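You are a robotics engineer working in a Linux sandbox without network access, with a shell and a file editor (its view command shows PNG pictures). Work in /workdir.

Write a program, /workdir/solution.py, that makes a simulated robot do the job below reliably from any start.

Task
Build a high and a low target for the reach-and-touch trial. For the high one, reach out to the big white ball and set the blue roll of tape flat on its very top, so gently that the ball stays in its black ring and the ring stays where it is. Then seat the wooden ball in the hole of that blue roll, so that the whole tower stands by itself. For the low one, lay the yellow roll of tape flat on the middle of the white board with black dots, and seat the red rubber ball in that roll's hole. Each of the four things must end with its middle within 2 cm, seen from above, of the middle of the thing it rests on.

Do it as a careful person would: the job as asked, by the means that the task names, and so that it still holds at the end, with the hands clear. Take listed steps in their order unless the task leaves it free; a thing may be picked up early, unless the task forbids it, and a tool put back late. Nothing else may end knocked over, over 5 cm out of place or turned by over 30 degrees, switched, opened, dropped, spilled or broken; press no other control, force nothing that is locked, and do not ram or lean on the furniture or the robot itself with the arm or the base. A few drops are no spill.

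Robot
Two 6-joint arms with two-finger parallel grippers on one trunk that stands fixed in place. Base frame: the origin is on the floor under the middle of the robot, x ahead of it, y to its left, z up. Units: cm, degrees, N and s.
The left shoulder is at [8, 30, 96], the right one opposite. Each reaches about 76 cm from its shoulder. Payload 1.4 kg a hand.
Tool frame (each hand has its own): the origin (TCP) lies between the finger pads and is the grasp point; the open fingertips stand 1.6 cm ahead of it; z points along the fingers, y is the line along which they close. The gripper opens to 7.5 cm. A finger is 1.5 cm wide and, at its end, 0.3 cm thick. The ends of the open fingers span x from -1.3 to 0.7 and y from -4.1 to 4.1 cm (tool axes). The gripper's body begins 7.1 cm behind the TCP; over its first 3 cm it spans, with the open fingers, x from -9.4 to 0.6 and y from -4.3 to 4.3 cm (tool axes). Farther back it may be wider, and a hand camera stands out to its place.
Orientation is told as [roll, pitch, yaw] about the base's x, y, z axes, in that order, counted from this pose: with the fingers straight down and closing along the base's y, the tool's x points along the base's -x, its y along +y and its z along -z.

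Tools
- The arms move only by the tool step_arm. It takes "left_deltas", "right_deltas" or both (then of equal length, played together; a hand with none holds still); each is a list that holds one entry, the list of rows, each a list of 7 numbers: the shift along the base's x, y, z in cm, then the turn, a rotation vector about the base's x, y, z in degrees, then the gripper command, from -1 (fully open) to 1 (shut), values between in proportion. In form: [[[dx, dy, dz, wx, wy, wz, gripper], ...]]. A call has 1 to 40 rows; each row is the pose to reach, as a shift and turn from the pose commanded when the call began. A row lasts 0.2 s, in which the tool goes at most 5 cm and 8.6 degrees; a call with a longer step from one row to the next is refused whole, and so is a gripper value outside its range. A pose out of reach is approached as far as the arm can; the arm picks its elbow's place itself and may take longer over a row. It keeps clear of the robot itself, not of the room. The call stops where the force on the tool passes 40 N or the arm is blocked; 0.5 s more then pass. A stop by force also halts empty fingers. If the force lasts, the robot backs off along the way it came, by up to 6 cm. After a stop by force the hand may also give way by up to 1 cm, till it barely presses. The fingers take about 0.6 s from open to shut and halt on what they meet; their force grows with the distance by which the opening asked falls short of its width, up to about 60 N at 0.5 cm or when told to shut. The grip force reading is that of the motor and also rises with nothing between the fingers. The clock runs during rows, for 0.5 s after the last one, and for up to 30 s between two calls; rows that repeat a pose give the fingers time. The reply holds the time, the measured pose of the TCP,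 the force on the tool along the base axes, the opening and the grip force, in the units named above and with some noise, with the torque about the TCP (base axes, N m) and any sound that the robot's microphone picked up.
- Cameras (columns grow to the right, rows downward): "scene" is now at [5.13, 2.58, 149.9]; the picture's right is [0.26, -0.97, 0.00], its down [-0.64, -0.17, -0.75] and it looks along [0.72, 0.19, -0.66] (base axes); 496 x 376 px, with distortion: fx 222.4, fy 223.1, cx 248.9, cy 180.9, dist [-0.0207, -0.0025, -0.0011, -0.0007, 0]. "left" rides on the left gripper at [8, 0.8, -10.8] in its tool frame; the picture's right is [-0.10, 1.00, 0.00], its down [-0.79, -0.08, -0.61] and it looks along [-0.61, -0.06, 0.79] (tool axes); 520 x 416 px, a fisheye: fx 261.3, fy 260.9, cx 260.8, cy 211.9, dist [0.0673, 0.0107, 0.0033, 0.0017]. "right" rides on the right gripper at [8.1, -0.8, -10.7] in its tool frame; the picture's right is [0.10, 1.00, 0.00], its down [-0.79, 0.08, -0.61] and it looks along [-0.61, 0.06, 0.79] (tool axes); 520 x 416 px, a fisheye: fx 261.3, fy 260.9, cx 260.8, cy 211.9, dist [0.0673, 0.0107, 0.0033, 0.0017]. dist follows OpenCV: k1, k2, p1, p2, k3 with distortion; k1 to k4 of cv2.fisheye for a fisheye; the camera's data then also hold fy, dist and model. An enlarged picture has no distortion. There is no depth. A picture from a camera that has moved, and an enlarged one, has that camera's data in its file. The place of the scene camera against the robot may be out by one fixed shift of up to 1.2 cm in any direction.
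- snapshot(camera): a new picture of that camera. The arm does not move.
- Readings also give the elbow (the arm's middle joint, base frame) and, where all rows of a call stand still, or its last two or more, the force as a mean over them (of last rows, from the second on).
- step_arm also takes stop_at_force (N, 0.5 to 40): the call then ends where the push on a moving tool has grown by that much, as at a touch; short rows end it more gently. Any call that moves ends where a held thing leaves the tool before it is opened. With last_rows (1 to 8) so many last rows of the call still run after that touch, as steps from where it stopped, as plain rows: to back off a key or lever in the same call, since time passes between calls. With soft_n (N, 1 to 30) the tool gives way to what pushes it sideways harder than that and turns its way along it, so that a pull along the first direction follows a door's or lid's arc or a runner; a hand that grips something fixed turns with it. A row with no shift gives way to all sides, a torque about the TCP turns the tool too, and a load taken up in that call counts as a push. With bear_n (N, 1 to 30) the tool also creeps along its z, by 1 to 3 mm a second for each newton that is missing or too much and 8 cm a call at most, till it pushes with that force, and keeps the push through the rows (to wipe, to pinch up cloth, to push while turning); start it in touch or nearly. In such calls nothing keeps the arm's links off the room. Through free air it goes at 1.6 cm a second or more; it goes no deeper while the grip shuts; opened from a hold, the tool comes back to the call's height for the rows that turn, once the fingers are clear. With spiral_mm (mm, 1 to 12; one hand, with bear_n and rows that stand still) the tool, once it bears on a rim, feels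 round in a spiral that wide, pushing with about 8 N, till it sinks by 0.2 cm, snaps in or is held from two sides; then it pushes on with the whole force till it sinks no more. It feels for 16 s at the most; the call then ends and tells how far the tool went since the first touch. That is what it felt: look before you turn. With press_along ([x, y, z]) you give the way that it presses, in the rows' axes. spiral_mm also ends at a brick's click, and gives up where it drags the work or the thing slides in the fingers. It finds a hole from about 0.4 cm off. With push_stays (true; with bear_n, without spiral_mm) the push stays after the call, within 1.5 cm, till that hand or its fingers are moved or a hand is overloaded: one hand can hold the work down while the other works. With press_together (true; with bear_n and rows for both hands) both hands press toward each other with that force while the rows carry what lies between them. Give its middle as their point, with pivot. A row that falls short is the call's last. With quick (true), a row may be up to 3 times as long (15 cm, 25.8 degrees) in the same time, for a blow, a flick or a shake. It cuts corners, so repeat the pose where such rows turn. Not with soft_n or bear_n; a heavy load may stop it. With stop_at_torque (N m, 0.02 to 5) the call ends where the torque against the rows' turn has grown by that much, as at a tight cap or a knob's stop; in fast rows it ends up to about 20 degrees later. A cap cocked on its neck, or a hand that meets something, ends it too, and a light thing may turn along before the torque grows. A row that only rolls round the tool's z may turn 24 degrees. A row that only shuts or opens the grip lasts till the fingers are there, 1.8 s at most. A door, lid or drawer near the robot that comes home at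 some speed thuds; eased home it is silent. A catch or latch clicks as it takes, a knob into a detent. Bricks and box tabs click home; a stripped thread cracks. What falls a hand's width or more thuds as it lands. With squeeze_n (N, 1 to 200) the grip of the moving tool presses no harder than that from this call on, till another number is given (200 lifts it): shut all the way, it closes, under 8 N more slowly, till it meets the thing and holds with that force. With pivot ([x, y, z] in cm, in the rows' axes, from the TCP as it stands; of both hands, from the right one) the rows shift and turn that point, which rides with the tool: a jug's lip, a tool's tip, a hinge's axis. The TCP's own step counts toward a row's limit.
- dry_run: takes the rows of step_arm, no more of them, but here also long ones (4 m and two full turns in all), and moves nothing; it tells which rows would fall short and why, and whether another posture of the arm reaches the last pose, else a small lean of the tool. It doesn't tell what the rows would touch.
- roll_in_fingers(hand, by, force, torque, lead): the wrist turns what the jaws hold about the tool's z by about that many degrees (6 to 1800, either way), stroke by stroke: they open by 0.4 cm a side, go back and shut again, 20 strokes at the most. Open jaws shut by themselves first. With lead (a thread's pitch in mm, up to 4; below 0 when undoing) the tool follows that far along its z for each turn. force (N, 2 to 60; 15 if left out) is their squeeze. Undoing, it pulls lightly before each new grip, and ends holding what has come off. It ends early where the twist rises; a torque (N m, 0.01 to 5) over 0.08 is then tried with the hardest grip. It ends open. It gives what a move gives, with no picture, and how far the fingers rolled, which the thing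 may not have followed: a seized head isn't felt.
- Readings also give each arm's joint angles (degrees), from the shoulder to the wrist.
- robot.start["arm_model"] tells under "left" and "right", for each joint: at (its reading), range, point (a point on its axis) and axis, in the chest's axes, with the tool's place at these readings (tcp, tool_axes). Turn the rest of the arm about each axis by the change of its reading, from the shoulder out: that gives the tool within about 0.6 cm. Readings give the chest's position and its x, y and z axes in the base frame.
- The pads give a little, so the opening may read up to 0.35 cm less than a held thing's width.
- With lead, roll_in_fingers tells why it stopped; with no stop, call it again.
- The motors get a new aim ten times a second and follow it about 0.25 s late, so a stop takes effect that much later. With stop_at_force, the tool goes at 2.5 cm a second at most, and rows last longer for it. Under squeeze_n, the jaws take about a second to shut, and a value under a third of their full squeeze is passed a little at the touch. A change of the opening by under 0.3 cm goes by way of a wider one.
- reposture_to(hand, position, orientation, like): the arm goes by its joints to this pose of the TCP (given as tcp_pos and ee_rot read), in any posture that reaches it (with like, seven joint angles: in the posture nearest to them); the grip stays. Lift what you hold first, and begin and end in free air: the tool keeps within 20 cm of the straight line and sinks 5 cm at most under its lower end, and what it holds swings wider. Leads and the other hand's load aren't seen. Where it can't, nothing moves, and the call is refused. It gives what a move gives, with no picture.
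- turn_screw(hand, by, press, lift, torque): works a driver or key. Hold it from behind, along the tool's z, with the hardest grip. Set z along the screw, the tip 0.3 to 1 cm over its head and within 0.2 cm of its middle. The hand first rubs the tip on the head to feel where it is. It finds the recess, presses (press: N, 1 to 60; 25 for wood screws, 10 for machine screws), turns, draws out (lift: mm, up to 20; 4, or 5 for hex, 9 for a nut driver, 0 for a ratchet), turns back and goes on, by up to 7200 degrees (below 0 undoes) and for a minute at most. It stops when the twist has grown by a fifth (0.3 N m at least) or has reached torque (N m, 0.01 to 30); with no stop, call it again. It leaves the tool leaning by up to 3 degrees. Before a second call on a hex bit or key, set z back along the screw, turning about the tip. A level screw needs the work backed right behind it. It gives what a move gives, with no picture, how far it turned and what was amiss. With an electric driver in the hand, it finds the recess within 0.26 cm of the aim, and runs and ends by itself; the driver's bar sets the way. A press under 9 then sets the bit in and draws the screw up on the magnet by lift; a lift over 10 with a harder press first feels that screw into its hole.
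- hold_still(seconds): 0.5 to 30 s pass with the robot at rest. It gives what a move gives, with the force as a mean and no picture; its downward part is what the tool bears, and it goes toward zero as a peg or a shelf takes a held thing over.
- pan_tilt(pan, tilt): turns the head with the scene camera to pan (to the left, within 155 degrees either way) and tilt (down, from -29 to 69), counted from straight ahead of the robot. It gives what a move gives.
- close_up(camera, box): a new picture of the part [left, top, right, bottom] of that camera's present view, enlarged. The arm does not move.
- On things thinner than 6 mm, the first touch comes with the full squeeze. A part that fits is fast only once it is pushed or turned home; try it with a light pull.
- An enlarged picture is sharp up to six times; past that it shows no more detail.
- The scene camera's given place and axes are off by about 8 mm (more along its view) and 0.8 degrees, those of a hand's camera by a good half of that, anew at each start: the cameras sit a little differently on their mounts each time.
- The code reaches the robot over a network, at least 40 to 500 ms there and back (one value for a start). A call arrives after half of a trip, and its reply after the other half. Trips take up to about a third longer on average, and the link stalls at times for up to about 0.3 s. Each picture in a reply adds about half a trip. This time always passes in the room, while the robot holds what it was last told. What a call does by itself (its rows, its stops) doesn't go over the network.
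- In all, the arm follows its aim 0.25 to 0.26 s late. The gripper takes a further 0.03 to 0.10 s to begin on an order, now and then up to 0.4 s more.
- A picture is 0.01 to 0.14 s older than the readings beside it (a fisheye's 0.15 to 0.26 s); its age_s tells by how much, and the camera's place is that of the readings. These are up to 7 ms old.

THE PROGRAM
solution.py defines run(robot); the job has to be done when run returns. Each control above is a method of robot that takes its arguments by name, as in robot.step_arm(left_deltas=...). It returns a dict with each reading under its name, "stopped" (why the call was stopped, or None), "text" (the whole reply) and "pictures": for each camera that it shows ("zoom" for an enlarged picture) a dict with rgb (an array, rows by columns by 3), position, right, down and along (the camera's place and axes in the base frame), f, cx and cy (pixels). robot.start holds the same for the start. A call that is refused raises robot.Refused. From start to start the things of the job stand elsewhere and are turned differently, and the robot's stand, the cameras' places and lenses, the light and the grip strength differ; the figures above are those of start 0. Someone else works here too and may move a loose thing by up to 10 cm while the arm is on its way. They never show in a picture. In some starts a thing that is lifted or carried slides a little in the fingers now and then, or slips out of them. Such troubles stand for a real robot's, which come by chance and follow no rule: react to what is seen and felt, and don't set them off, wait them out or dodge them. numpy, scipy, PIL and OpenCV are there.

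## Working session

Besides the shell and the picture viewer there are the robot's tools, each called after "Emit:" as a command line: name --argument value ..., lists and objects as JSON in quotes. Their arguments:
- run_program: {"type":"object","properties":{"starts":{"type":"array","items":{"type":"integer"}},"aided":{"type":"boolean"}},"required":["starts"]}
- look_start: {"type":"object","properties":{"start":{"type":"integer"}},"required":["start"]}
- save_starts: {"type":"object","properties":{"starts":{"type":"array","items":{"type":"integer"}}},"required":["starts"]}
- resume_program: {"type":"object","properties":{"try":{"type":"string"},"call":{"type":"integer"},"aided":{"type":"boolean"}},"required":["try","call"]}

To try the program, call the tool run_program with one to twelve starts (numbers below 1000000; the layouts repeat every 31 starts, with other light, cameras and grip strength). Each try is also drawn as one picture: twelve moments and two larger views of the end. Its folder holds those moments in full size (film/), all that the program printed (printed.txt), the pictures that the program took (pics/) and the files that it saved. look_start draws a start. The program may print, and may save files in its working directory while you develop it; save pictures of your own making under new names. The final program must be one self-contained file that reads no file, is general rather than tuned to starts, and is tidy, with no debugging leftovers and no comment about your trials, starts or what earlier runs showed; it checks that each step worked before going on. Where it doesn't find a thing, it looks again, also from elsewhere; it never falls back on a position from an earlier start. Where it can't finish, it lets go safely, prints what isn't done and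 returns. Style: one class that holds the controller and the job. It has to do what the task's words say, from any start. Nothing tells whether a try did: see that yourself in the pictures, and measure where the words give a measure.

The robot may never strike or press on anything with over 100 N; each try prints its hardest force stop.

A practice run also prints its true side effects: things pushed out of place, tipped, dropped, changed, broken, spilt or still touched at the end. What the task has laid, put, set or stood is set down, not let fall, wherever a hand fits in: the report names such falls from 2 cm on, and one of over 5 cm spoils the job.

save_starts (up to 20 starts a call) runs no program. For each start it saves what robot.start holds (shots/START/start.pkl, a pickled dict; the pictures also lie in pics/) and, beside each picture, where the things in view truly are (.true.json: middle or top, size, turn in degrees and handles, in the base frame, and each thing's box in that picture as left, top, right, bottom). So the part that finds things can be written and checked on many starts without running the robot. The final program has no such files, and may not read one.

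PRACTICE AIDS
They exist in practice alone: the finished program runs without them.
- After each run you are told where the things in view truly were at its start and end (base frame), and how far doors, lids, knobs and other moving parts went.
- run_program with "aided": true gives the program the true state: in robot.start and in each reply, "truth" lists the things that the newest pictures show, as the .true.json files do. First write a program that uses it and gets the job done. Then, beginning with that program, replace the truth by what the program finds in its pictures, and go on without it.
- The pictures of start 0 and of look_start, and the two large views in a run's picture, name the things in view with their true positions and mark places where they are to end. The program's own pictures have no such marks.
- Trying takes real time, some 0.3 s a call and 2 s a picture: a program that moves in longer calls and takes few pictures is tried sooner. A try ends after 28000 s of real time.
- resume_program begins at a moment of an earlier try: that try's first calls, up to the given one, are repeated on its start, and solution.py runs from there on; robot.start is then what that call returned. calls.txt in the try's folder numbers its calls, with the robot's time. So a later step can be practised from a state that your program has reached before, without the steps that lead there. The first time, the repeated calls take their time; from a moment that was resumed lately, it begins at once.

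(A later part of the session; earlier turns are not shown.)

Emit:
run_program --starts '[205,211,202]' --aided true

```text
start 205: the program ran to its end; ended at 251 s after 141 calls; force stops 0; side effects: none; picture: runs/025_start205/film.png
truly, at the start (base frame, cm): insulating tape middle [55.0, -15.6, 85.9], turned 98.0 degrees; white ball middle [71.0, -22.0, 90.2], turned -90.0 degrees; wooden ball middle [45.0, -7.0, 87.5], turned -90.0 degrees; insulating tape middle [56.3, 18.0, 85.9], turned 169.0 degrees; dot calibration board middle [54.0, 3.0, 85.3], turned -90.0 degrees; red ball middle [42.0, 20.0, 88.0], turned -90.0 degrees; turntable switch middle [62.2, 37.0, 90.5], turned to -25.0 degrees (shut -25.0, open 25.0); speed dial middle [62.8, 22.0, 91.0], turned to -50.0 degrees (shut -50.0, open 50.0); touch probe middle [46.0, 53.9, 86.0], turned -90.0 degrees; rubber ball ring middle [71.0, -22.0, 85.7], turned -90.0 degrees; touch meter switch middle [63.3, 7.8, 91.0], turned to 25.0 degrees (shut -25.0, open 25.0); zero button middle [62.9, -1.5, 90.9], slid to -0.0 (shut 0.0, open 0.4); turntable platter middle [77.5, 28.2, 90.6], turned to 0.0 degrees (shut 0.0, open 360.0); reset button middle [73.0, 48.5, 89.9], slid to -0.0 (shut 0.0, open 0.4); roll timer switch middle [72.3, 55.5, 90.0], turned to -25.0 degrees (shut -25.0, open 25.0)
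truly, at the end (base frame, cm): insulating tape middle [71.0, -22.0, 95.9], turned 68.0 degrees; white ball middle [71.0, -22.0, 90.2], turned -90.0 degrees; wooden ball middle [70.9, -22.0, 98.6], turned -110.0 degrees; insulating tape middle [53.9, 2.9, 86.5], turned 116.0 degrees; dot calibration board middle [54.0, 3.0, 85.3], turned -90.0 degrees; red ball middle [53.9, 2.9, 89.9], turned -105.0 degrees; touch probe middle [46.0, 53.9, 86.0], turned -90.0 degrees; speed dial middle [62.8, 22.0, 91.0], turned to -50.0 degrees (shut -50.0, open 50.0); reset button middle [73.0, 48.5, 89.9], slid to -0.0 (shut 0.0, open 0.4)
truly, parts that move: turntable switch turns from -25 (shut) to 25 (open) degrees: -25 at the start, -25 to -25 on the way, -25 at the end; speed dial turns from -50 (shut) to 50 (open) degrees: -50 at the start, -50 to -50 on the way, -50 at the end; touch meter switch turns from -25 (shut) to 25 (open) degrees: 25 at the start, 25 to 25 on the way, 25 at the end; zero button slides from 0 (shut) to 4 (open) mm: -0 at the start, -0 to -0 on the way, -0 at the end; turntable platter turns from 0 (shut) to 360 (open) degrees: 0 at the start, 0 to 0 on the way, 0 at the end; reset button slides from 0 (shut) to 4 (open) mm: -0 at the start, -0 to -0 on the way, -0 at the end; roll timer switch turns from -25 (shut) to 25 (open) degrees: -25 at the start, -25 to -25 on the way, -25 at the end; touch meter cup slides from -1 (shut) to 6 (open) mm: 0 at the start, 0 to 0 on the way, 0 at the end

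start 211: the program ran to its end; ended at 262 s after 150 calls; force stops 0; side effects: none; picture: runs/025_start211/film.png
truly, at the start (base frame, cm): insulating tape middle [52.6, -19.0, 85.9], turned -75.0 degrees; white ball middle [66.0, -22.0, 90.2], turned -90.0 degrees; wooden ball middle [40.0, -7.0, 87.5], turned -90.0 degrees; insulating tape middle [48.2, 20.6, 85.9], turned -175.0 degrees; dot calibration board middle [49.0, 3.0, 85.3], turned -90.0 degrees; red ball middle [37.0, 20.0, 88.0], turned -90.0 degrees; speed dial middle [57.8, 22.0, 91.0], turned to -50.0 degrees (shut -50.0, open 50.0); rubber ball ring middle [66.0, -22.0, 85.7], turned -90.0 degrees; touch probe middle [41.0, 53.9, 86.0], turned -90.0 degrees; touch meter switch middle [58.3, 7.8, 91.0], turned to 25.0 degrees (shut -25.0, open 25.0); turntable platter middle [72.5, 28.2, 90.6], turned to 0.0 degrees (shut 0.0, open 360.0); reset button middle [68.0, 48.5, 89.9], slid to -0.0 (shut 0.0, open 0.4); zero button middle [57.9, -1.5, 90.9], slid to -0.0 (shut 0.0, open 0.4); roll timer switch middle [67.3, 55.5, 90.0], turned to -25.0 degrees (shut -25.0, open 25.0); touch meter cup middle [71.0, 3.0, 92.0], slid to 0.0 (shut -0.1, open 0.6)
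truly, at the end (base frame, cm): insulating tape middle [65.7, -22.1, 95.9], turned -97.0 degrees; white ball middle [66.0, -22.0, 90.2], turned -90.0 degrees; wooden ball middle [65.6, -22.2, 98.6], turned -111.0 degrees; insulating tape middle [48.8, 3.1, 86.5], turned 177.0 degrees; dot calibration board middle [49.0, 3.0, 85.3], turned -90.0 degrees; red ball middle [48.8, 3.1, 89.9], turned -105.0 degrees; touch probe middle [41.0, 53.9, 86.0], turned -90.0 degrees; turntable switch middle [57.2, 37.0, 90.5], turned to -25.0 degrees (shut -25.0, open 25.0); speed dial middle [57.8, 22.0, 91.0], turned to -50.0 degrees (shut -50.0, open 50.0); reset button middle [68.0, 48.5, 89.9], slid to -0.0 (shut 0.0, open 0.4); roll timer switch middle [67.3, 55.5, 90.0], turned to -25.0 degrees (shut -25.0, open 25.0); rubber ball ring middle [66.0, -22.0, 85.7], turned -90.0 degrees; turntable platter middle [72.5, 28.2, 90.6], turned to 0.0 degrees (shut 0.0, open 360.0); touch meter switch middle [58.3, 7.8, 91.0], turned to 25.0 degrees (shut -25.0, open 25.0); blue ball middle [60.2, 77.5, 88.2], turned -90.0 degrees
truly, parts that move: speed dial turns from -50 (shut) to 50 (open) degrees: -50 at the start, -50 to -50 on the way, -50 at the end; touch meter switch turns from -25 (shut) to 25 (open) degrees: 25 at the start, 25 to 25 on the way, 25 at the end; turntable platter turns from 0 (shut) to 360 (open) degrees: 0 at the start, 0 to 0 on the way, 0 at the end; reset button slides from 0 (shut) to 4 (open) mm: -0 at the start, -0 to -0 on the way, -0 at the end; zero button slides from 0 (shut) to 4 (open) mm: -0 at the start, -0 to -0 on the way, -0 at the end; roll timer switch turns from -25 (shut) to 25 (open) degrees: -25 at the start, -25 to -25 on the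 way, -25 at the end; touch meter cup slides from -1 (shut) to 6 (open) mm: 0 at the start, 0 to 0 on the way, 0 at the end; turntable switch turns from -25 (shut) to 25 (open) degrees: -25 at the start, -25 to -25 on the way, -25 at the end

start 202: the program ran to its end; ended at 306 s after 177 calls; force stops 0; side effects: none; picture: runs/025_start202/film.png
truly, at the start (base frame, cm): insulating tape middle [44.8, -15.3, 85.9], turned 64.0 degrees; white ball middle [66.0, -22.0, 90.2], turned -90.0 degrees; wooden ball middle [40.0, -7.0, 87.5], turned -90.0 degrees; insulating tape middle [50.1, 20.0, 85.9], turned 44.0 degrees; dot calibration board middle [49.0, 3.0, 85.3], turned -90.0 degrees; red ball middle [37.0, 20.0, 88.0], turned -90.0 degrees; speed dial middle [57.8, 22.0, 91.0], turned to -50.0 degrees (shut -50.0, open 50.0); rubber ball ring middle [66.0, -22.0, 85.7], turned -90.0 degrees; touch probe middle [41.0, 53.9, 86.0], turned -90.0 degrees; touch meter switch middle [58.3, 7.8, 91.0], turned to 25.0 degrees (shut -25.0, open 25.0); turntable platter middle [72.5, 28.2, 90.6], turned to 0.0 degrees (shut 0.0, open 360.0); zero button middle [57.9, -1.5, 90.9], slid to -0.0 (shut 0.0, open 0.4); reset button middle [68.0, 48.5, 89.9], slid to -0.0 (shut 0.0, open 0.4); roll timer switch middle [67.3, 55.5, 90.0], turned to -25.0 degrees (shut -25.0, open 25.0); touch meter cup middle [71.0, 3.0, 92.0], slid to 0.0 (shut -0.1, open 0.6)
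truly, at the end (base frame, cm): insulating tape middle [66.0, -22.1, 95.9], turned 82.0 degrees; white ball middle [66.0, -22.0, 90.2], turned -90.0 degrees; wooden ball middle [66.0, -22.1, 98.6], turned -110.0 degrees; insulating tape middle [48.9, 3.0, 86.5], turned 44.0 degrees; dot calibration board middle [49.0, 3.0, 85.3], turned -90.0 degrees; red ball middle [48.9, 3.0, 89.9], turned -105.0 degrees; touch probe middle [41.0, 53.9, 86.0], turned -90.0 degrees; turntable switch middle [57.2, 37.0, 90.5], turned to -25.0 degrees (shut -25.0, open 25.0); speed dial middle [57.8, 22.0, 91.0], turned to -50.0 degrees (shut -50.0, open 50.0); reset button middle [68.0, 48.5, 89.9], slid to -0.0 (shut 0.0, open 0.4); roll timer switch middle [67.3, 55.5, 90.0], turned to -25.0 degrees (shut -25.0, open 25.0); rubber ball ring middle [66.0, -22.0, 85.7], turned -90.0 degrees; turntable platter middle [72.5, 28.2, 90.6], turned to 0.0 degrees (shut 0.0, open 360.0); blue ball middle [60.2, 77.5, 88.2], turned -90.0 degrees
truly, parts that move: speed dial turns from -50 (shut) to 50 (open) degrees: -50 at the start, -50 to -50 on the way, -50 at the end; touch meter switch turns from -25 (shut) to 25 (open) degrees: 25 at the start, 25 to 25 on the way, 25 at the end; turntable platter turns from 0 (shut) to 360 (open) degrees: 0 at the start, 0 to 0 on the way, 0 at the end; zero button slides from 0 (shut) to 4 (open) mm: -0 at the start, -0 to -0 on the way, -0 at the end; reset button slides from 0 (shut) to 4 (open) mm: -0 at the start, -0 to -0 on the way, -0 at the end; roll timer switch turns from -25 (shut) to 25 (open) degrees: -25 at the start, -25 to -25 on the way, -25 at the end; touch meter cup slides from -1 (shut) to 6 (open) mm: 0 at the start, 0 to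 0 on the way, 0 at the end; turntable switch turns from -25 (shut) to 25 (open) degrees: -25 at the start, -25 to -25 on the way, -25 at the end
Trouble: the blue roll slipped out of the fingers.
```

```bash
cd /workdir && cp dev/prog.py solution.py && md5sum solution.py dev/prog.py dev/old/final_a.py && wc -l solution.py
```

```text
dbe6f117d62b9fe81bd45b7cc02aa44b  solution.py
dbe6f117d62b9fe81bd45b7cc02aa44b  dev/prog.py
dbe6f117d62b9fe81bd45b7cc02aa44b  dev/old/final_a.py
1167 solution.py
```

```bash
cd /workdir && sed -n 1,420p dev/prog.py
```

```text
"""Builds the high and the low target of the reach-and-touch trial."""
from itertools import combinations, product
from types import SimpleNamespace

import cv2
import numpy as np
from scipy.ndimage import map_coordinates
from scipy.spatial.transform import Rotation

UP = np.array([0.0, 0.0, 1.0])

# Sizes of the things, cm.
RADIUS = {"white ball": 5.0, "wooden ball": 2.5, "red ball": 3.0, "blue roll": 3.1, "yellow roll": 3.1}
ROLL_HALF, ROLL_CORE = 0.95, 2.03
BOARD_HALF, DOT_PITCH = np.array([7.5, 5.5, 0.0]), 1.65
DOTS = np.array([[(i - 3.5) * DOT_PITCH, (j - 2) * DOT_PITCH - 0.5, 0.0] for i in range(8) for j in range(5)])

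# Lowest hue, highest hue and least saturation of a thing in plain light, and in glare.
COLOURS = {
    "red ball": ((345, 375, 0.38), (340, 375, 0.2)),
    "wooden ball": ((18, 42, 0.27), (18, 43, 0.15)),
    "yellow roll": ((42, 66, 0.4), (40, 82, 0.18)),
    "blue roll": ((205, 238, 0.3), (195, 245, 0.16)),
}

# The mix of red, green and blue that peaks on a thing.
MIX = {"red ball": (1, -0.5, -0.5), "wooden ball": (1, 0, -1), "yellow roll": (0.5, 0.5, -1),
       "blue roll": (-0.8, -0.2, 1), "white ball": (0.34, 0.33, 0.33)}

# Outline of one open finger as the hand camera sees it, tool frame, with samples a segment.
FINGER = np.array([[-3.6, 3.75, -2.65], [-1.8, 3.75, 0.12], [-0.54, 3.75, 1.5], [0.48, 3.75, 1.51],
                   [0.66, 3.93, 1.34], [0.73, 4.39, -1.43], [0.7, 5.92, -5.06]])
FINGER_SAMPLES = (8, 6, 3, 2, 8, 10)
FINGER_ROOT = np.array([[-9.4, 3.75, -7.1], [0.65, 3.75, -7.1], [0.65, 6.7, -7.1]])


def unit(v):
    return v / (np.linalg.norm(v, axis=-1, keepdims=True) + 1e-12)


def flat(v):
    """Length of a vector seen from above."""
    return float(np.hypot(v[0], v[1]))


def turn(rotvec):
    return Rotation.from_rotvec(rotvec, degrees=True).as_matrix()


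def turn_of(matrix):
    return Rotation.from_matrix(matrix).as_rotvec(degrees=True)


def angle(a, b):
    return float(np.degrees(np.arccos(np.clip(unit(a) @ unit(b), -1, 1))))


def across(axis):
    """Two unit vectors square to the axis and to each other."""
    a = unit(np.cross(axis, np.eye(3)[np.argmin(np.abs(axis))]))
    return np.array([a, np.cross(unit(axis), a)])


def prepare(picture):
    """The picture with its axes as a matrix and its colour cast taken out."""
    rgb = picture["rgb"].astype(np.float32) + 1
    grey = rgb.mean(2)
    plain = (grey > 30) & (grey < 235) & (np.ptp(rgb, axis=2) < 0.3 * grey)
    if plain.sum() > 500:
        rgb /= np.median(rgb[plain] / grey[plain, None], axis=0)
    rgb = cv2.GaussianBlur(rgb, (0, 0), 0.9)
    axes = Rotation.from_matrix(np.transpose([picture["right"], picture["down"], picture["along"]])).as_matrix()
    return dict(picture, img=rgb, hsv=cv2.cvtColor(rgb / 255, cv2.COLOR_RGB2HSV), axes=axes,
                steep=np.hypot(*np.gradient(rgb, axis=(0, 1))).max(2),
                position=np.array(picture["position"], float), hidden=np.zeros(grey.shape, np.float32))


def project(pic, points):
    v = (points - pic["position"]) @ pic["axes"]
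    k = pic.get("dist")
    if pic.get("model") == "fisheye":
        r = np.hypot(v[..., 0], v[..., 1]) + 1e-9
        a = np.arctan2(r, v[..., 2])
        s = a * np.polyval([*k[::-1], 1], a * a) / r
        x, y = v[..., 0] * s, v[..., 1] * s
    else:
        z = np.maximum(v[..., 2], 1e-3)
        x, y = v[..., 0] / z, v[..., 1] / z
        if k is not None:
            r = x * x + y * y
            s = 1 + r * (k[0] + r * (k[1] + r * k[4]))
            x, y = (x * s + 2 * k[2] * x * y + k[3] * (r + 2 * x * x),
                    y * s + 2 * k[3] * x * y + k[2] * (r + 2 * y * y))
    return np.stack([pic["cx"] + pic["f"] * x, pic["cy"] + pic.get("fy", pic["f"]) * y], -1)


def rays(pic, pixels):
    xy = (np.reshape(pixels, (-1, 2)) - [pic["cx"], pic["cy"]]) / [pic["f"], pic.get("fy", pic["f"])]
    k = pic.get("dist")
    if pic.get("model") == "fisheye":
        r = a = np.linalg.norm(xy, axis=1) + 1e-9
        for _ in range(12):
            a = r / np.polyval([*k[::-1], 1], a * a)
        v = np.c_[xy * (np.sin(a) / r)[:, None], np.cos(a)]
    else:
        if k is not None:
            xy = cv2.undistortPoints(xy[:, None], np.eye(3), np.asarray(k, float))[:, 0]
        v = np.c_[xy, np.ones(len(xy))]
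    return unit(v @ pic["axes"].T)


def on_level(pic, pixels, z):
    """Where the pixels' rays meet the level z."""
    d = rays(pic, pixels)
    return pic["position"] + d * ((z - pic["position"][2]) / np.minimum(d[:, 2:], -0.02))


def sample(image, pixels, outside=0.0):
    return map_coordinates(image, [pixels[..., 1], pixels[..., 0]], order=1, cval=outside)


def in_sight(pic, pixels, margin=3):
    h, w = pic["hidden"].shape
    inside = ((pixels >= margin) & (pixels <= [w - 1 - margin, h - 1 - margin])).all(-1)
    return inside & (sample(pic["hidden"], pixels, 1.0) < 0.5)


def fit_outline(pic, image, outline, x, spread, reaches, step=2.0, shaded=0.0):
    """Moves an outline onto the edges where the image falls off outward.

    outline(x0) gives a function from the parameters to points in space, and the way outward at
    each. spread is how far each parameter may be from 0. Returns the parameters and the shares
    of the outline that are in sight and that lie on an edge.
    """
    x = np.array(x, float)
    seen = hit = np.zeros(1)
    for reach in reaches:
        points, tangent, outward = outline(x)
        base = points(x)
        at = project(pic, base)
        along = unit(project(pic, base + 0.01 * tangent) - at)
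        normal = along[:, ::-1] * [1, -1]
        normal *= np.sign(((project(pic, base + 0.01 * outward) - at) * normal).sum(1))[:, None]
        t = np.arange(-reach - 1, reach + 1.01, 0.5)
        line = at[:, None] + t[:, None] * normal[:, None]
        values = sample(image, line)
        fall = (values[:, :-2] - values[:, 2:]) * in_sight(pic, line[:, 1:-1])
        i, k = np.arange(len(at)), (fall * (1 - 0.4 * (t[1:-1] / reach) ** 2))[:, 1:-1].argmax(1) + 1
        a, b, c = fall[i, k - 1], fall[i, k], fall[i, k + 1]
        offset = t[k + 1] + 0.5 * np.clip((a - c) / np.minimum(2 * (a - 2 * b + c), -1e-6), -1, 1)
        edge, seen = at + (offset[:, None] + shaded) * normal, in_sight(pic, at)
        trust = seen * (b > step) * np.clip(b / (3 * step), 0, 1)
        if np.count_nonzero(trust) < 8:
            return x, 0.0, 0.0
        scale = max(0.5, reach / 4)
        for _ in range(3):
            miss = [((project(pic, points(x + d)) - edge) * normal).sum(1)
                    for d in np.vstack([np.zeros(len(x)), 0.01 * np.eye(len(x))])]
            slope = (np.array(miss[1:]) - miss[0]) / 0.01
            weight = trust / (1 + (miss[0] / (2 * scale)) ** 2) ** 2 / scale ** 2
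            stiff = 1 / np.square(spread)
            x -= np.linalg.solve((slope * weight) @ slope.T + np.diag(stiff), (slope * weight) @ miss[0] + stiff * x)
        hit = (trust > 0) & (np.abs(miss[0]) < 1.0)
    return x, float(seen.mean()), float(hit.mean())


def masks(pic, name):
    hue, saturation, value = np.moveaxis(pic["hsv"], 2, 0)
    if name not in COLOURS:
        return [(saturation < 0.22) & (value > level) for level in (0.3, 0.42, 0.54, 0.68, 0.84)]
    return [((hue - low) % 360 < high - low) & (saturation > least) & (saturation * value > 0.07)
            for low, high, least in COLOURS[name]]


def blobs(mask, least_area):
    mask = cv2.morphologyEx(mask.astype(np.uint8), cv2.MORPH_CLOSE, np.ones((3, 3), np.uint8))
    found = cv2.findContours(mask, cv2.RETR_EXTERNAL, cv2.CHAIN_APPROX_NONE)[0]
    found = sorted((c for c in found if cv2.contourArea(c) > least_area), key=cv2.contourArea, reverse=True)
    return [c[:, 0].astype(float) for c in found[:12]]


def cone_through(pic, contour):
    """Way to the middle, and half angle, of the circle that most of the contour lies on."""
    contour = contour[in_sight(pic, contour, 2)]
    if len(contour) < 12:
        return None
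    d = rays(pic, contour)
    rng = np.random.default_rng(0)
    first, gap = rng.integers(len(d), size=300), rng.integers(max(3, len(d) // 30), max(5, len(d) // 3), size=300)
    a, b, c = (d[(first + i * gap) % len(d)] for i in range(3))
    way = unit(np.cross(b - a, c - a))
    way *= np.sign((way * a).sum(1))[:, None]
    half = np.arccos(np.clip((way * a).sum(1), -1, 1))
    near = np.abs(np.arccos(np.clip(way @ d.T, -1, 1)) - half[:, None]) * pic["f"] < 1.0
    best = np.argmax(near.sum(1) * (half < 0.7) / np.sqrt(half + 10 / pic["f"]))
    return (way[best], half[best]) if 3 < half[best] * pic["f"] and half[best] < 0.7 else None


def ring(axis, count):
    a = np.arange(count) * 2 * np.pi / count
    return np.c_[np.cos(a), np.sin(a)] @ across(axis)


def fit_ball(pic, name, guess):
    """Fits a ball's outline, from a guess of its middle."""
    radius, eye = RADIUS[name], pic["position"]

    def outline(x0):
        outward = ring(guess + x0 - eye, 90)

        def points(x):
            way = guess + x - eye
            sine = min(radius / np.linalg.norm(way), 0.95)
            out = unit(outward - np.outer(outward @ unit(way), unit(way)))
            return guess + x + radius * (np.sqrt(1 - sine ** 2) * out - sine * unit(way))
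        return points, np.cross(unit(guess + x0 - eye), outward), outward

    size = pic["f"] * radius / np.linalg.norm(guess - eye)
    x, seen, hit = fit_outline(pic, pic["img"] @ np.float32(MIX[name]), outline, np.zeros(3),
                               np.full(3, 20.0), (max(2, size // 10), 2.5, 2), shaded=0.2)
    body = np.vstack([guess + x + share * radius * ring(guess - eye, 12) for share in (0.4, 0.78)])
    return dict(centre=guess + x, axis=UP, seen=seen, hit=hit, body=body)


def fit_roll(pic, name, guess, axis, search=0.25, dark_underside=False):
    """Fits a roll's rims, core and sides, at first looking for each edge within search times its radius."""
    radius, eye, plane = RADIUS[name], pic["position"], across(axis)
    spokes = ring(axis, 64)

    def outline(x0):
        swing = turn(x0[3:] @ plane)
        view = (eye - guess - x0[:3]) @ swing
        level = view - axis * (view @ axis)
        near = spokes @ unit(level)
        parts = []
        for side in (1, -1):
            slant = (side * view @ axis - ROLL_HALF) / np.linalg.norm(view)
            if dark_underside and side < 0:
                slant = 0
            # On a face seen at a grazing angle, the strip of tape behind the core is too thin to show.
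            grazed = 0 < slant < 0.2
            e = spokes[((spokes @ view > radius) != (slant > 0)) & ~(grazed & (near < -0.7))]
            parts.append((radius * e + side * ROLL_HALF * axis, np.cross(axis, e), e + side * axis))
            if slant > 0:
                e = spokes[near > 0.55] if grazed else spokes[::2]
                parts.append((ROLL_CORE * e + side * ROLL_HALF * axis, np.cross(axis, e), grazed * side * axis - e))
        if np.linalg.norm(level) > max(radius * 1.1, 0.3 * np.linalg.norm(view)):
            for side in (1, -1):
                e = turn(side * axis * np.degrees(np.arccos(radius / np.linalg.norm(level)))) @ unit(level)
                parts.append((radius * e + np.outer(np.linspace(-0.7, 0.7, 6), axis),
                              np.tile(axis, (6, 1)), np.tile(e, (6, 1))))
        local, tangent, outward = (np.vstack(p) for p in zip(*parts))
        return (lambda x: guess + x[:3] + local @ turn(x[3:] @ plane).T), tangent @ swing.T, outward @ swing.T

    reach = search * pic["f"] * radius / np.linalg.norm(guess - eye)
    x, seen, hit = fit_outline(pic, pic["img"] @ np.float32(MIX[name]), outline, np.zeros(5),
                               np.array([5, 5, 5, 10, 10]), (max(2, reach // 1), max(2, reach // 1.75), 4, 2.5, 2))
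    centre, swing = guess + x[:3], turn(x[3:] @ plane)
    return dict(centre=centre, axis=swing @ axis, seen=seen, hit=hit, body=centre + 2.8 * spokes[::4] @ swing.T)


def sound(pic, name, fit):
    """Whether a fit lies mostly on edges and has the thing's colour within, which may be pale if the fit is close."""
    if fit["hit"] < max(0.2, 0.55 * fit["seen"]):
        return False
    body = project(pic, fit["body"])
    body = body[in_sight(pic, body)]
    shades = masks(pic, name)[:2 if fit["hit"] > max(0.4, 0.8 * fit["seen"]) else 1]
    return len(body) < 3 or any(sample(mask.astype(np.float32), body).mean() > 0.5 for mask in shades)


def find(pic, name, likely, known=None, axes=(UP,)):
    """The best fit of the named ball or roll whose middle passes likely(), or None. A roll is tried with each axis."""
    fits = []
    if known and "ball" in name:
        fits = [dict(fit_ball(pic, name, known["centre"]), favour=0.15)]
    elif known:
        from_below = (pic["position"] - known["centre"]) @ known["axis"] < -ROLL_HALF
        fits = [dict(fit_roll(pic, name, known["centre"], known["axis"], *manner), favour=0.15)
                for manner in product((0.07, 0.25), {False, from_below})]
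    for mask in masks(pic, name):
        for contour in blobs(mask, 0.8 * (pic["f"] * RADIUS[name] / 130) ** 2):
            if "ball" in name:
                cones = [cone_through(pic, contour)]
                if name not in COLOURS:
                    cones.append(cone_through(pic, contour[sample(pic["steep"], contour) > 6]))
                for way, half in filter(None, cones):
                    centre = pic["position"] + way * RADIUS[name] / np.sin(half)
                    if likely(centre, 2.5):
                        fits.append(fit_ball(pic, name, centre))
            else:
                d = rays(pic, cv2.convexHull(contour.astype(np.float32)))
                i, j = np.unravel_index(np.argmin(d @ d.T), (len(d), len(d)))
                way = rays(pic, cv2.minAreaRect(contour.astype(np.float32))[0])[0]
                centre = pic["position"] + way * 2.05 * RADIUS[name] / np.linalg.norm(d[i] - d[j])
                if likely(centre, 2.5):
                    usual, *others = (fit_roll(pic, name, centre, axis) for axis in axes)
                    fits += [usual] + [fit for fit in others if fit["hit"] > 0.7]
    fits = [f for f in fits if sound(pic, name, f) and likely(f["centre"], 1.0)]
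    return max(fits, key=lambda f: 1.5 * f["hit"] - 0.5 * f["seen"] + f.get("favour", 0), default=None)


def dark_dots(pic):
    """The white patch with the most dark spots in it, as a mask, and the middles of those spots."""
    grey = pic["img"].mean(2)
    light = cv2.dilate(grey, np.ones((25, 25), np.uint8))
    mask = ((grey > 0.72 * light) & (grey > 110) & (pic["hsv"][..., 1] < 0.25)).astype(np.uint8)
    contours, tree = cv2.findContours(mask, cv2.RETR_CCOMP, cv2.CHAIN_APPROX_NONE)
    groups = {}
    for contour, link in zip(contours, tree[0] if contours else []):
        m = cv2.moments(contour)
        if link[3] >= 0 and m["m00"] > 12:
            oval = 4 * np.pi * np.sqrt(max(m["mu20"] * m["mu02"] - m["mu11"] ** 2, 0)) / m["m00"]
            if m["m00"] > 0.96 * oval:
                groups.setdefault(link[3], []).append([m["m10"] / m["m00"], m["m01"] / m["m00"], m["m00"]])
    if not groups:
        return mask, []
    patch = max(groups, key=lambda index: len(groups[index]))
    dots = np.array(groups[patch])
    size = dots[:, 2] / np.median(dots[:, 2])
    return cv2.fillPoly(np.zeros_like(grey), [contours[patch]], 1.0), dots[(size > 0.45) & (size < 3), :2]


def fit_lattice(pic, dots, slope):
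    """Fits a square lattice, from a plane turned by slope: one dot's place, the axes and the dots' cells, or None."""
    spots = rays(pic, dots) @ slope
    spots /= np.maximum(-spots[:, 2:], 0.02)
    steps = spots[:, None] - spots[None]
    length = np.linalg.norm(steps, axis=2) + 1e3 * np.eye(len(dots))
    near = steps[length < 1.2 * np.median(np.sort(length, 1)[:, :2])]
    pitch = np.median(np.linalg.norm(near, axis=1))
    axes = turn(UP * np.degrees(np.angle(np.sum((near[:, 0] + 1j * near[:, 1]) ** 4))) / 4)
    cells = (steps @ axes)[..., :2] / pitch
    anchor = np.minimum(np.linalg.norm(cells - np.round(cells), axis=2), 0.3).sum(1).argmin()
    origin, axes = pic["position"] + slope @ spots[anchor] * DOT_PITCH / pitch, slope @ axes
    lattice = DOT_PITCH * np.mgrid[-7:8, -7:8, 0:1].reshape(3, -1).T
    d = rays(pic, dots) @ pic["axes"]
    for slack in (0.5, 0.4, 0.25, 0.12):
        model = (origin + lattice @ axes.T - pic["position"]) @ pic["axes"]
        miss = np.linalg.norm(np.cross(d[:, None], model[None]), axis=2)
        good = miss.min(1) < slack
        pairs = lattice[miss.argmin(1)[good]]
        if good.sum() < 12 or np.ptp(pairs[:, :2], axis=0).min() < 1.5 * DOT_PITCH:
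            return None
        spin, shift = cv2.solvePnPRefineLM(pairs, 300 * d[good, :2] / d[good, 2:], np.diag([300.0, 300, 1]), None,
                                           cv2.Rodrigues(pic["axes"].T @ axes)[0],
                                           ((origin - pic["position"]) @ pic["axes"])[:, None].copy())
        origin, axes = pic["position"] + pic["axes"] @ shift[:, 0], pic["axes"] @ cv2.Rodrigues(spin)[0]
    return (origin, axes, pairs) if good.mean() >= 0.8 and angle(axes[:, 2], UP) < 15 else None


def find_board(pic):
    """The board's middle, normal and long way: where it holds all dots and best fills the white patch. Or None."""
    patch, dots = dark_dots(pic)
    if len(dots) < 12:
        return None
    lattice = next(filter(None, (fit_lattice(pic, dots, turn(4 * way)) for way in (0 * UP, *ring(UP, 6)))), None)
    if lattice is None:
        return None
    origin, axes, found = lattice
    rim = ring(UP, 60)
    rim /= np.abs(rim).max(1, keepdims=True)
    places = []
    for quarter, dot in product(turn(np.outer(np.arange(4), 90 * UP)), DOTS):
        local = found @ quarter + dot
        if (local > DOTS.min(0) - 0.1).all() and (local < DOTS.max(0) + 0.1).all():
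            frame = axes @ quarter
            inner, outer = (sample(patch, project(pic, origin + (rim * (BOARD_HALF + grow) - dot) @ frame.T)).mean()
                            for grow in (-0.5, 0.7))
            places.append((inner - outer, dict(centre=origin - frame @ dot, axis=frame[:, 2], length=frame[:, 0])))
    score, board = max(places, key=lambda place: place[0], default=(0, None))
    rivals = [other for other, fit in places if flat(fit["centre"] - board["centre"]) > 0.1]
    return board if score > max([0.15, *rivals]) + 0.05 else None


def dotted_places(pic):
    """Pixels around which the picture is richest in small dark spots on white, the best first."""
    grey = pic["img"].min(2)
    size = 2 * int(pic["f"] / 100) + 1
    spots = np.minimum(*(cv2.morphologyEx(grey, cv2.MORPH_BLACKHAT, np.ones(shape, np.uint8))
                         for shape in ((1, size), (size, 1))))
    score = cv2.GaussianBlur(np.maximum(spots - 25, 0), (0, 0), 2 * size)
    for _ in range(3):
        peak = cv2.minMaxLoc(score)[3]
        cv2.circle(score, peak, 5 * size, 0, -1)
        yield peak


def extent(name, fit, eye):
    """Points that span a thing, seen from the eye and from above."""
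    centre, axis = fit["centre"], fit["axis"]
    if name == "board":
        corners = BOARD_HALF[:2] * [[1, 1], [1, -1], [-1, -1], [-1, 1]]
        return centre + corners @ [fit["length"], np.cross(axis, fit["length"])]
    if "ball" in name:
        return centre + RADIUS[name] * np.vstack([ring(centre - eye, 24), ring(UP, 24)])
    rim = centre + RADIUS[name] * ring(axis, 24)
    return np.vstack([rim + ROLL_HALF * axis, rim - ROLL_HALF * axis])


def framed(pic, points):
    """Whether all the points lie within the picture."""
    pixels = project(pic, points)
    return bool(((pixels > 0) & (pixels < pic["hidden"].shape[::-1])).all())


def hide(pic, points):
    """Marks the part of the picture that the points span as covered."""
    hull = cv2.convexHull(np.round(project(pic, points)).astype(np.int32))
    cv2.fillConvexPoly(pic["hidden"], hull, 1.0)
    cv2.polylines(pic["hidden"], [hull], True, 1.0, 5)


def finger_edges(opening=7.5):
    """Points, tangents and outward ways of both fingers' outlines in the tool frame."""
    points = np.vstack([a + np.outer((np.arange(n) + 0.5) / n, b - a)
                        for a, b, n in zip(FINGER, FINGER[1:], FINGER_SAMPLES)]) - [0, (7.5 - opening) / 2, 0]
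    tangent = np.repeat(unit(np.diff(FINGER, axis=0)), FINGER_SAMPLES, axis=0)
    outward = np.cross(tangent, [-0.5, 0.25, 0.8])
    return [np.vstack([v, v * [1, -1, 1]]) for v in (points, tangent, outward)]
```

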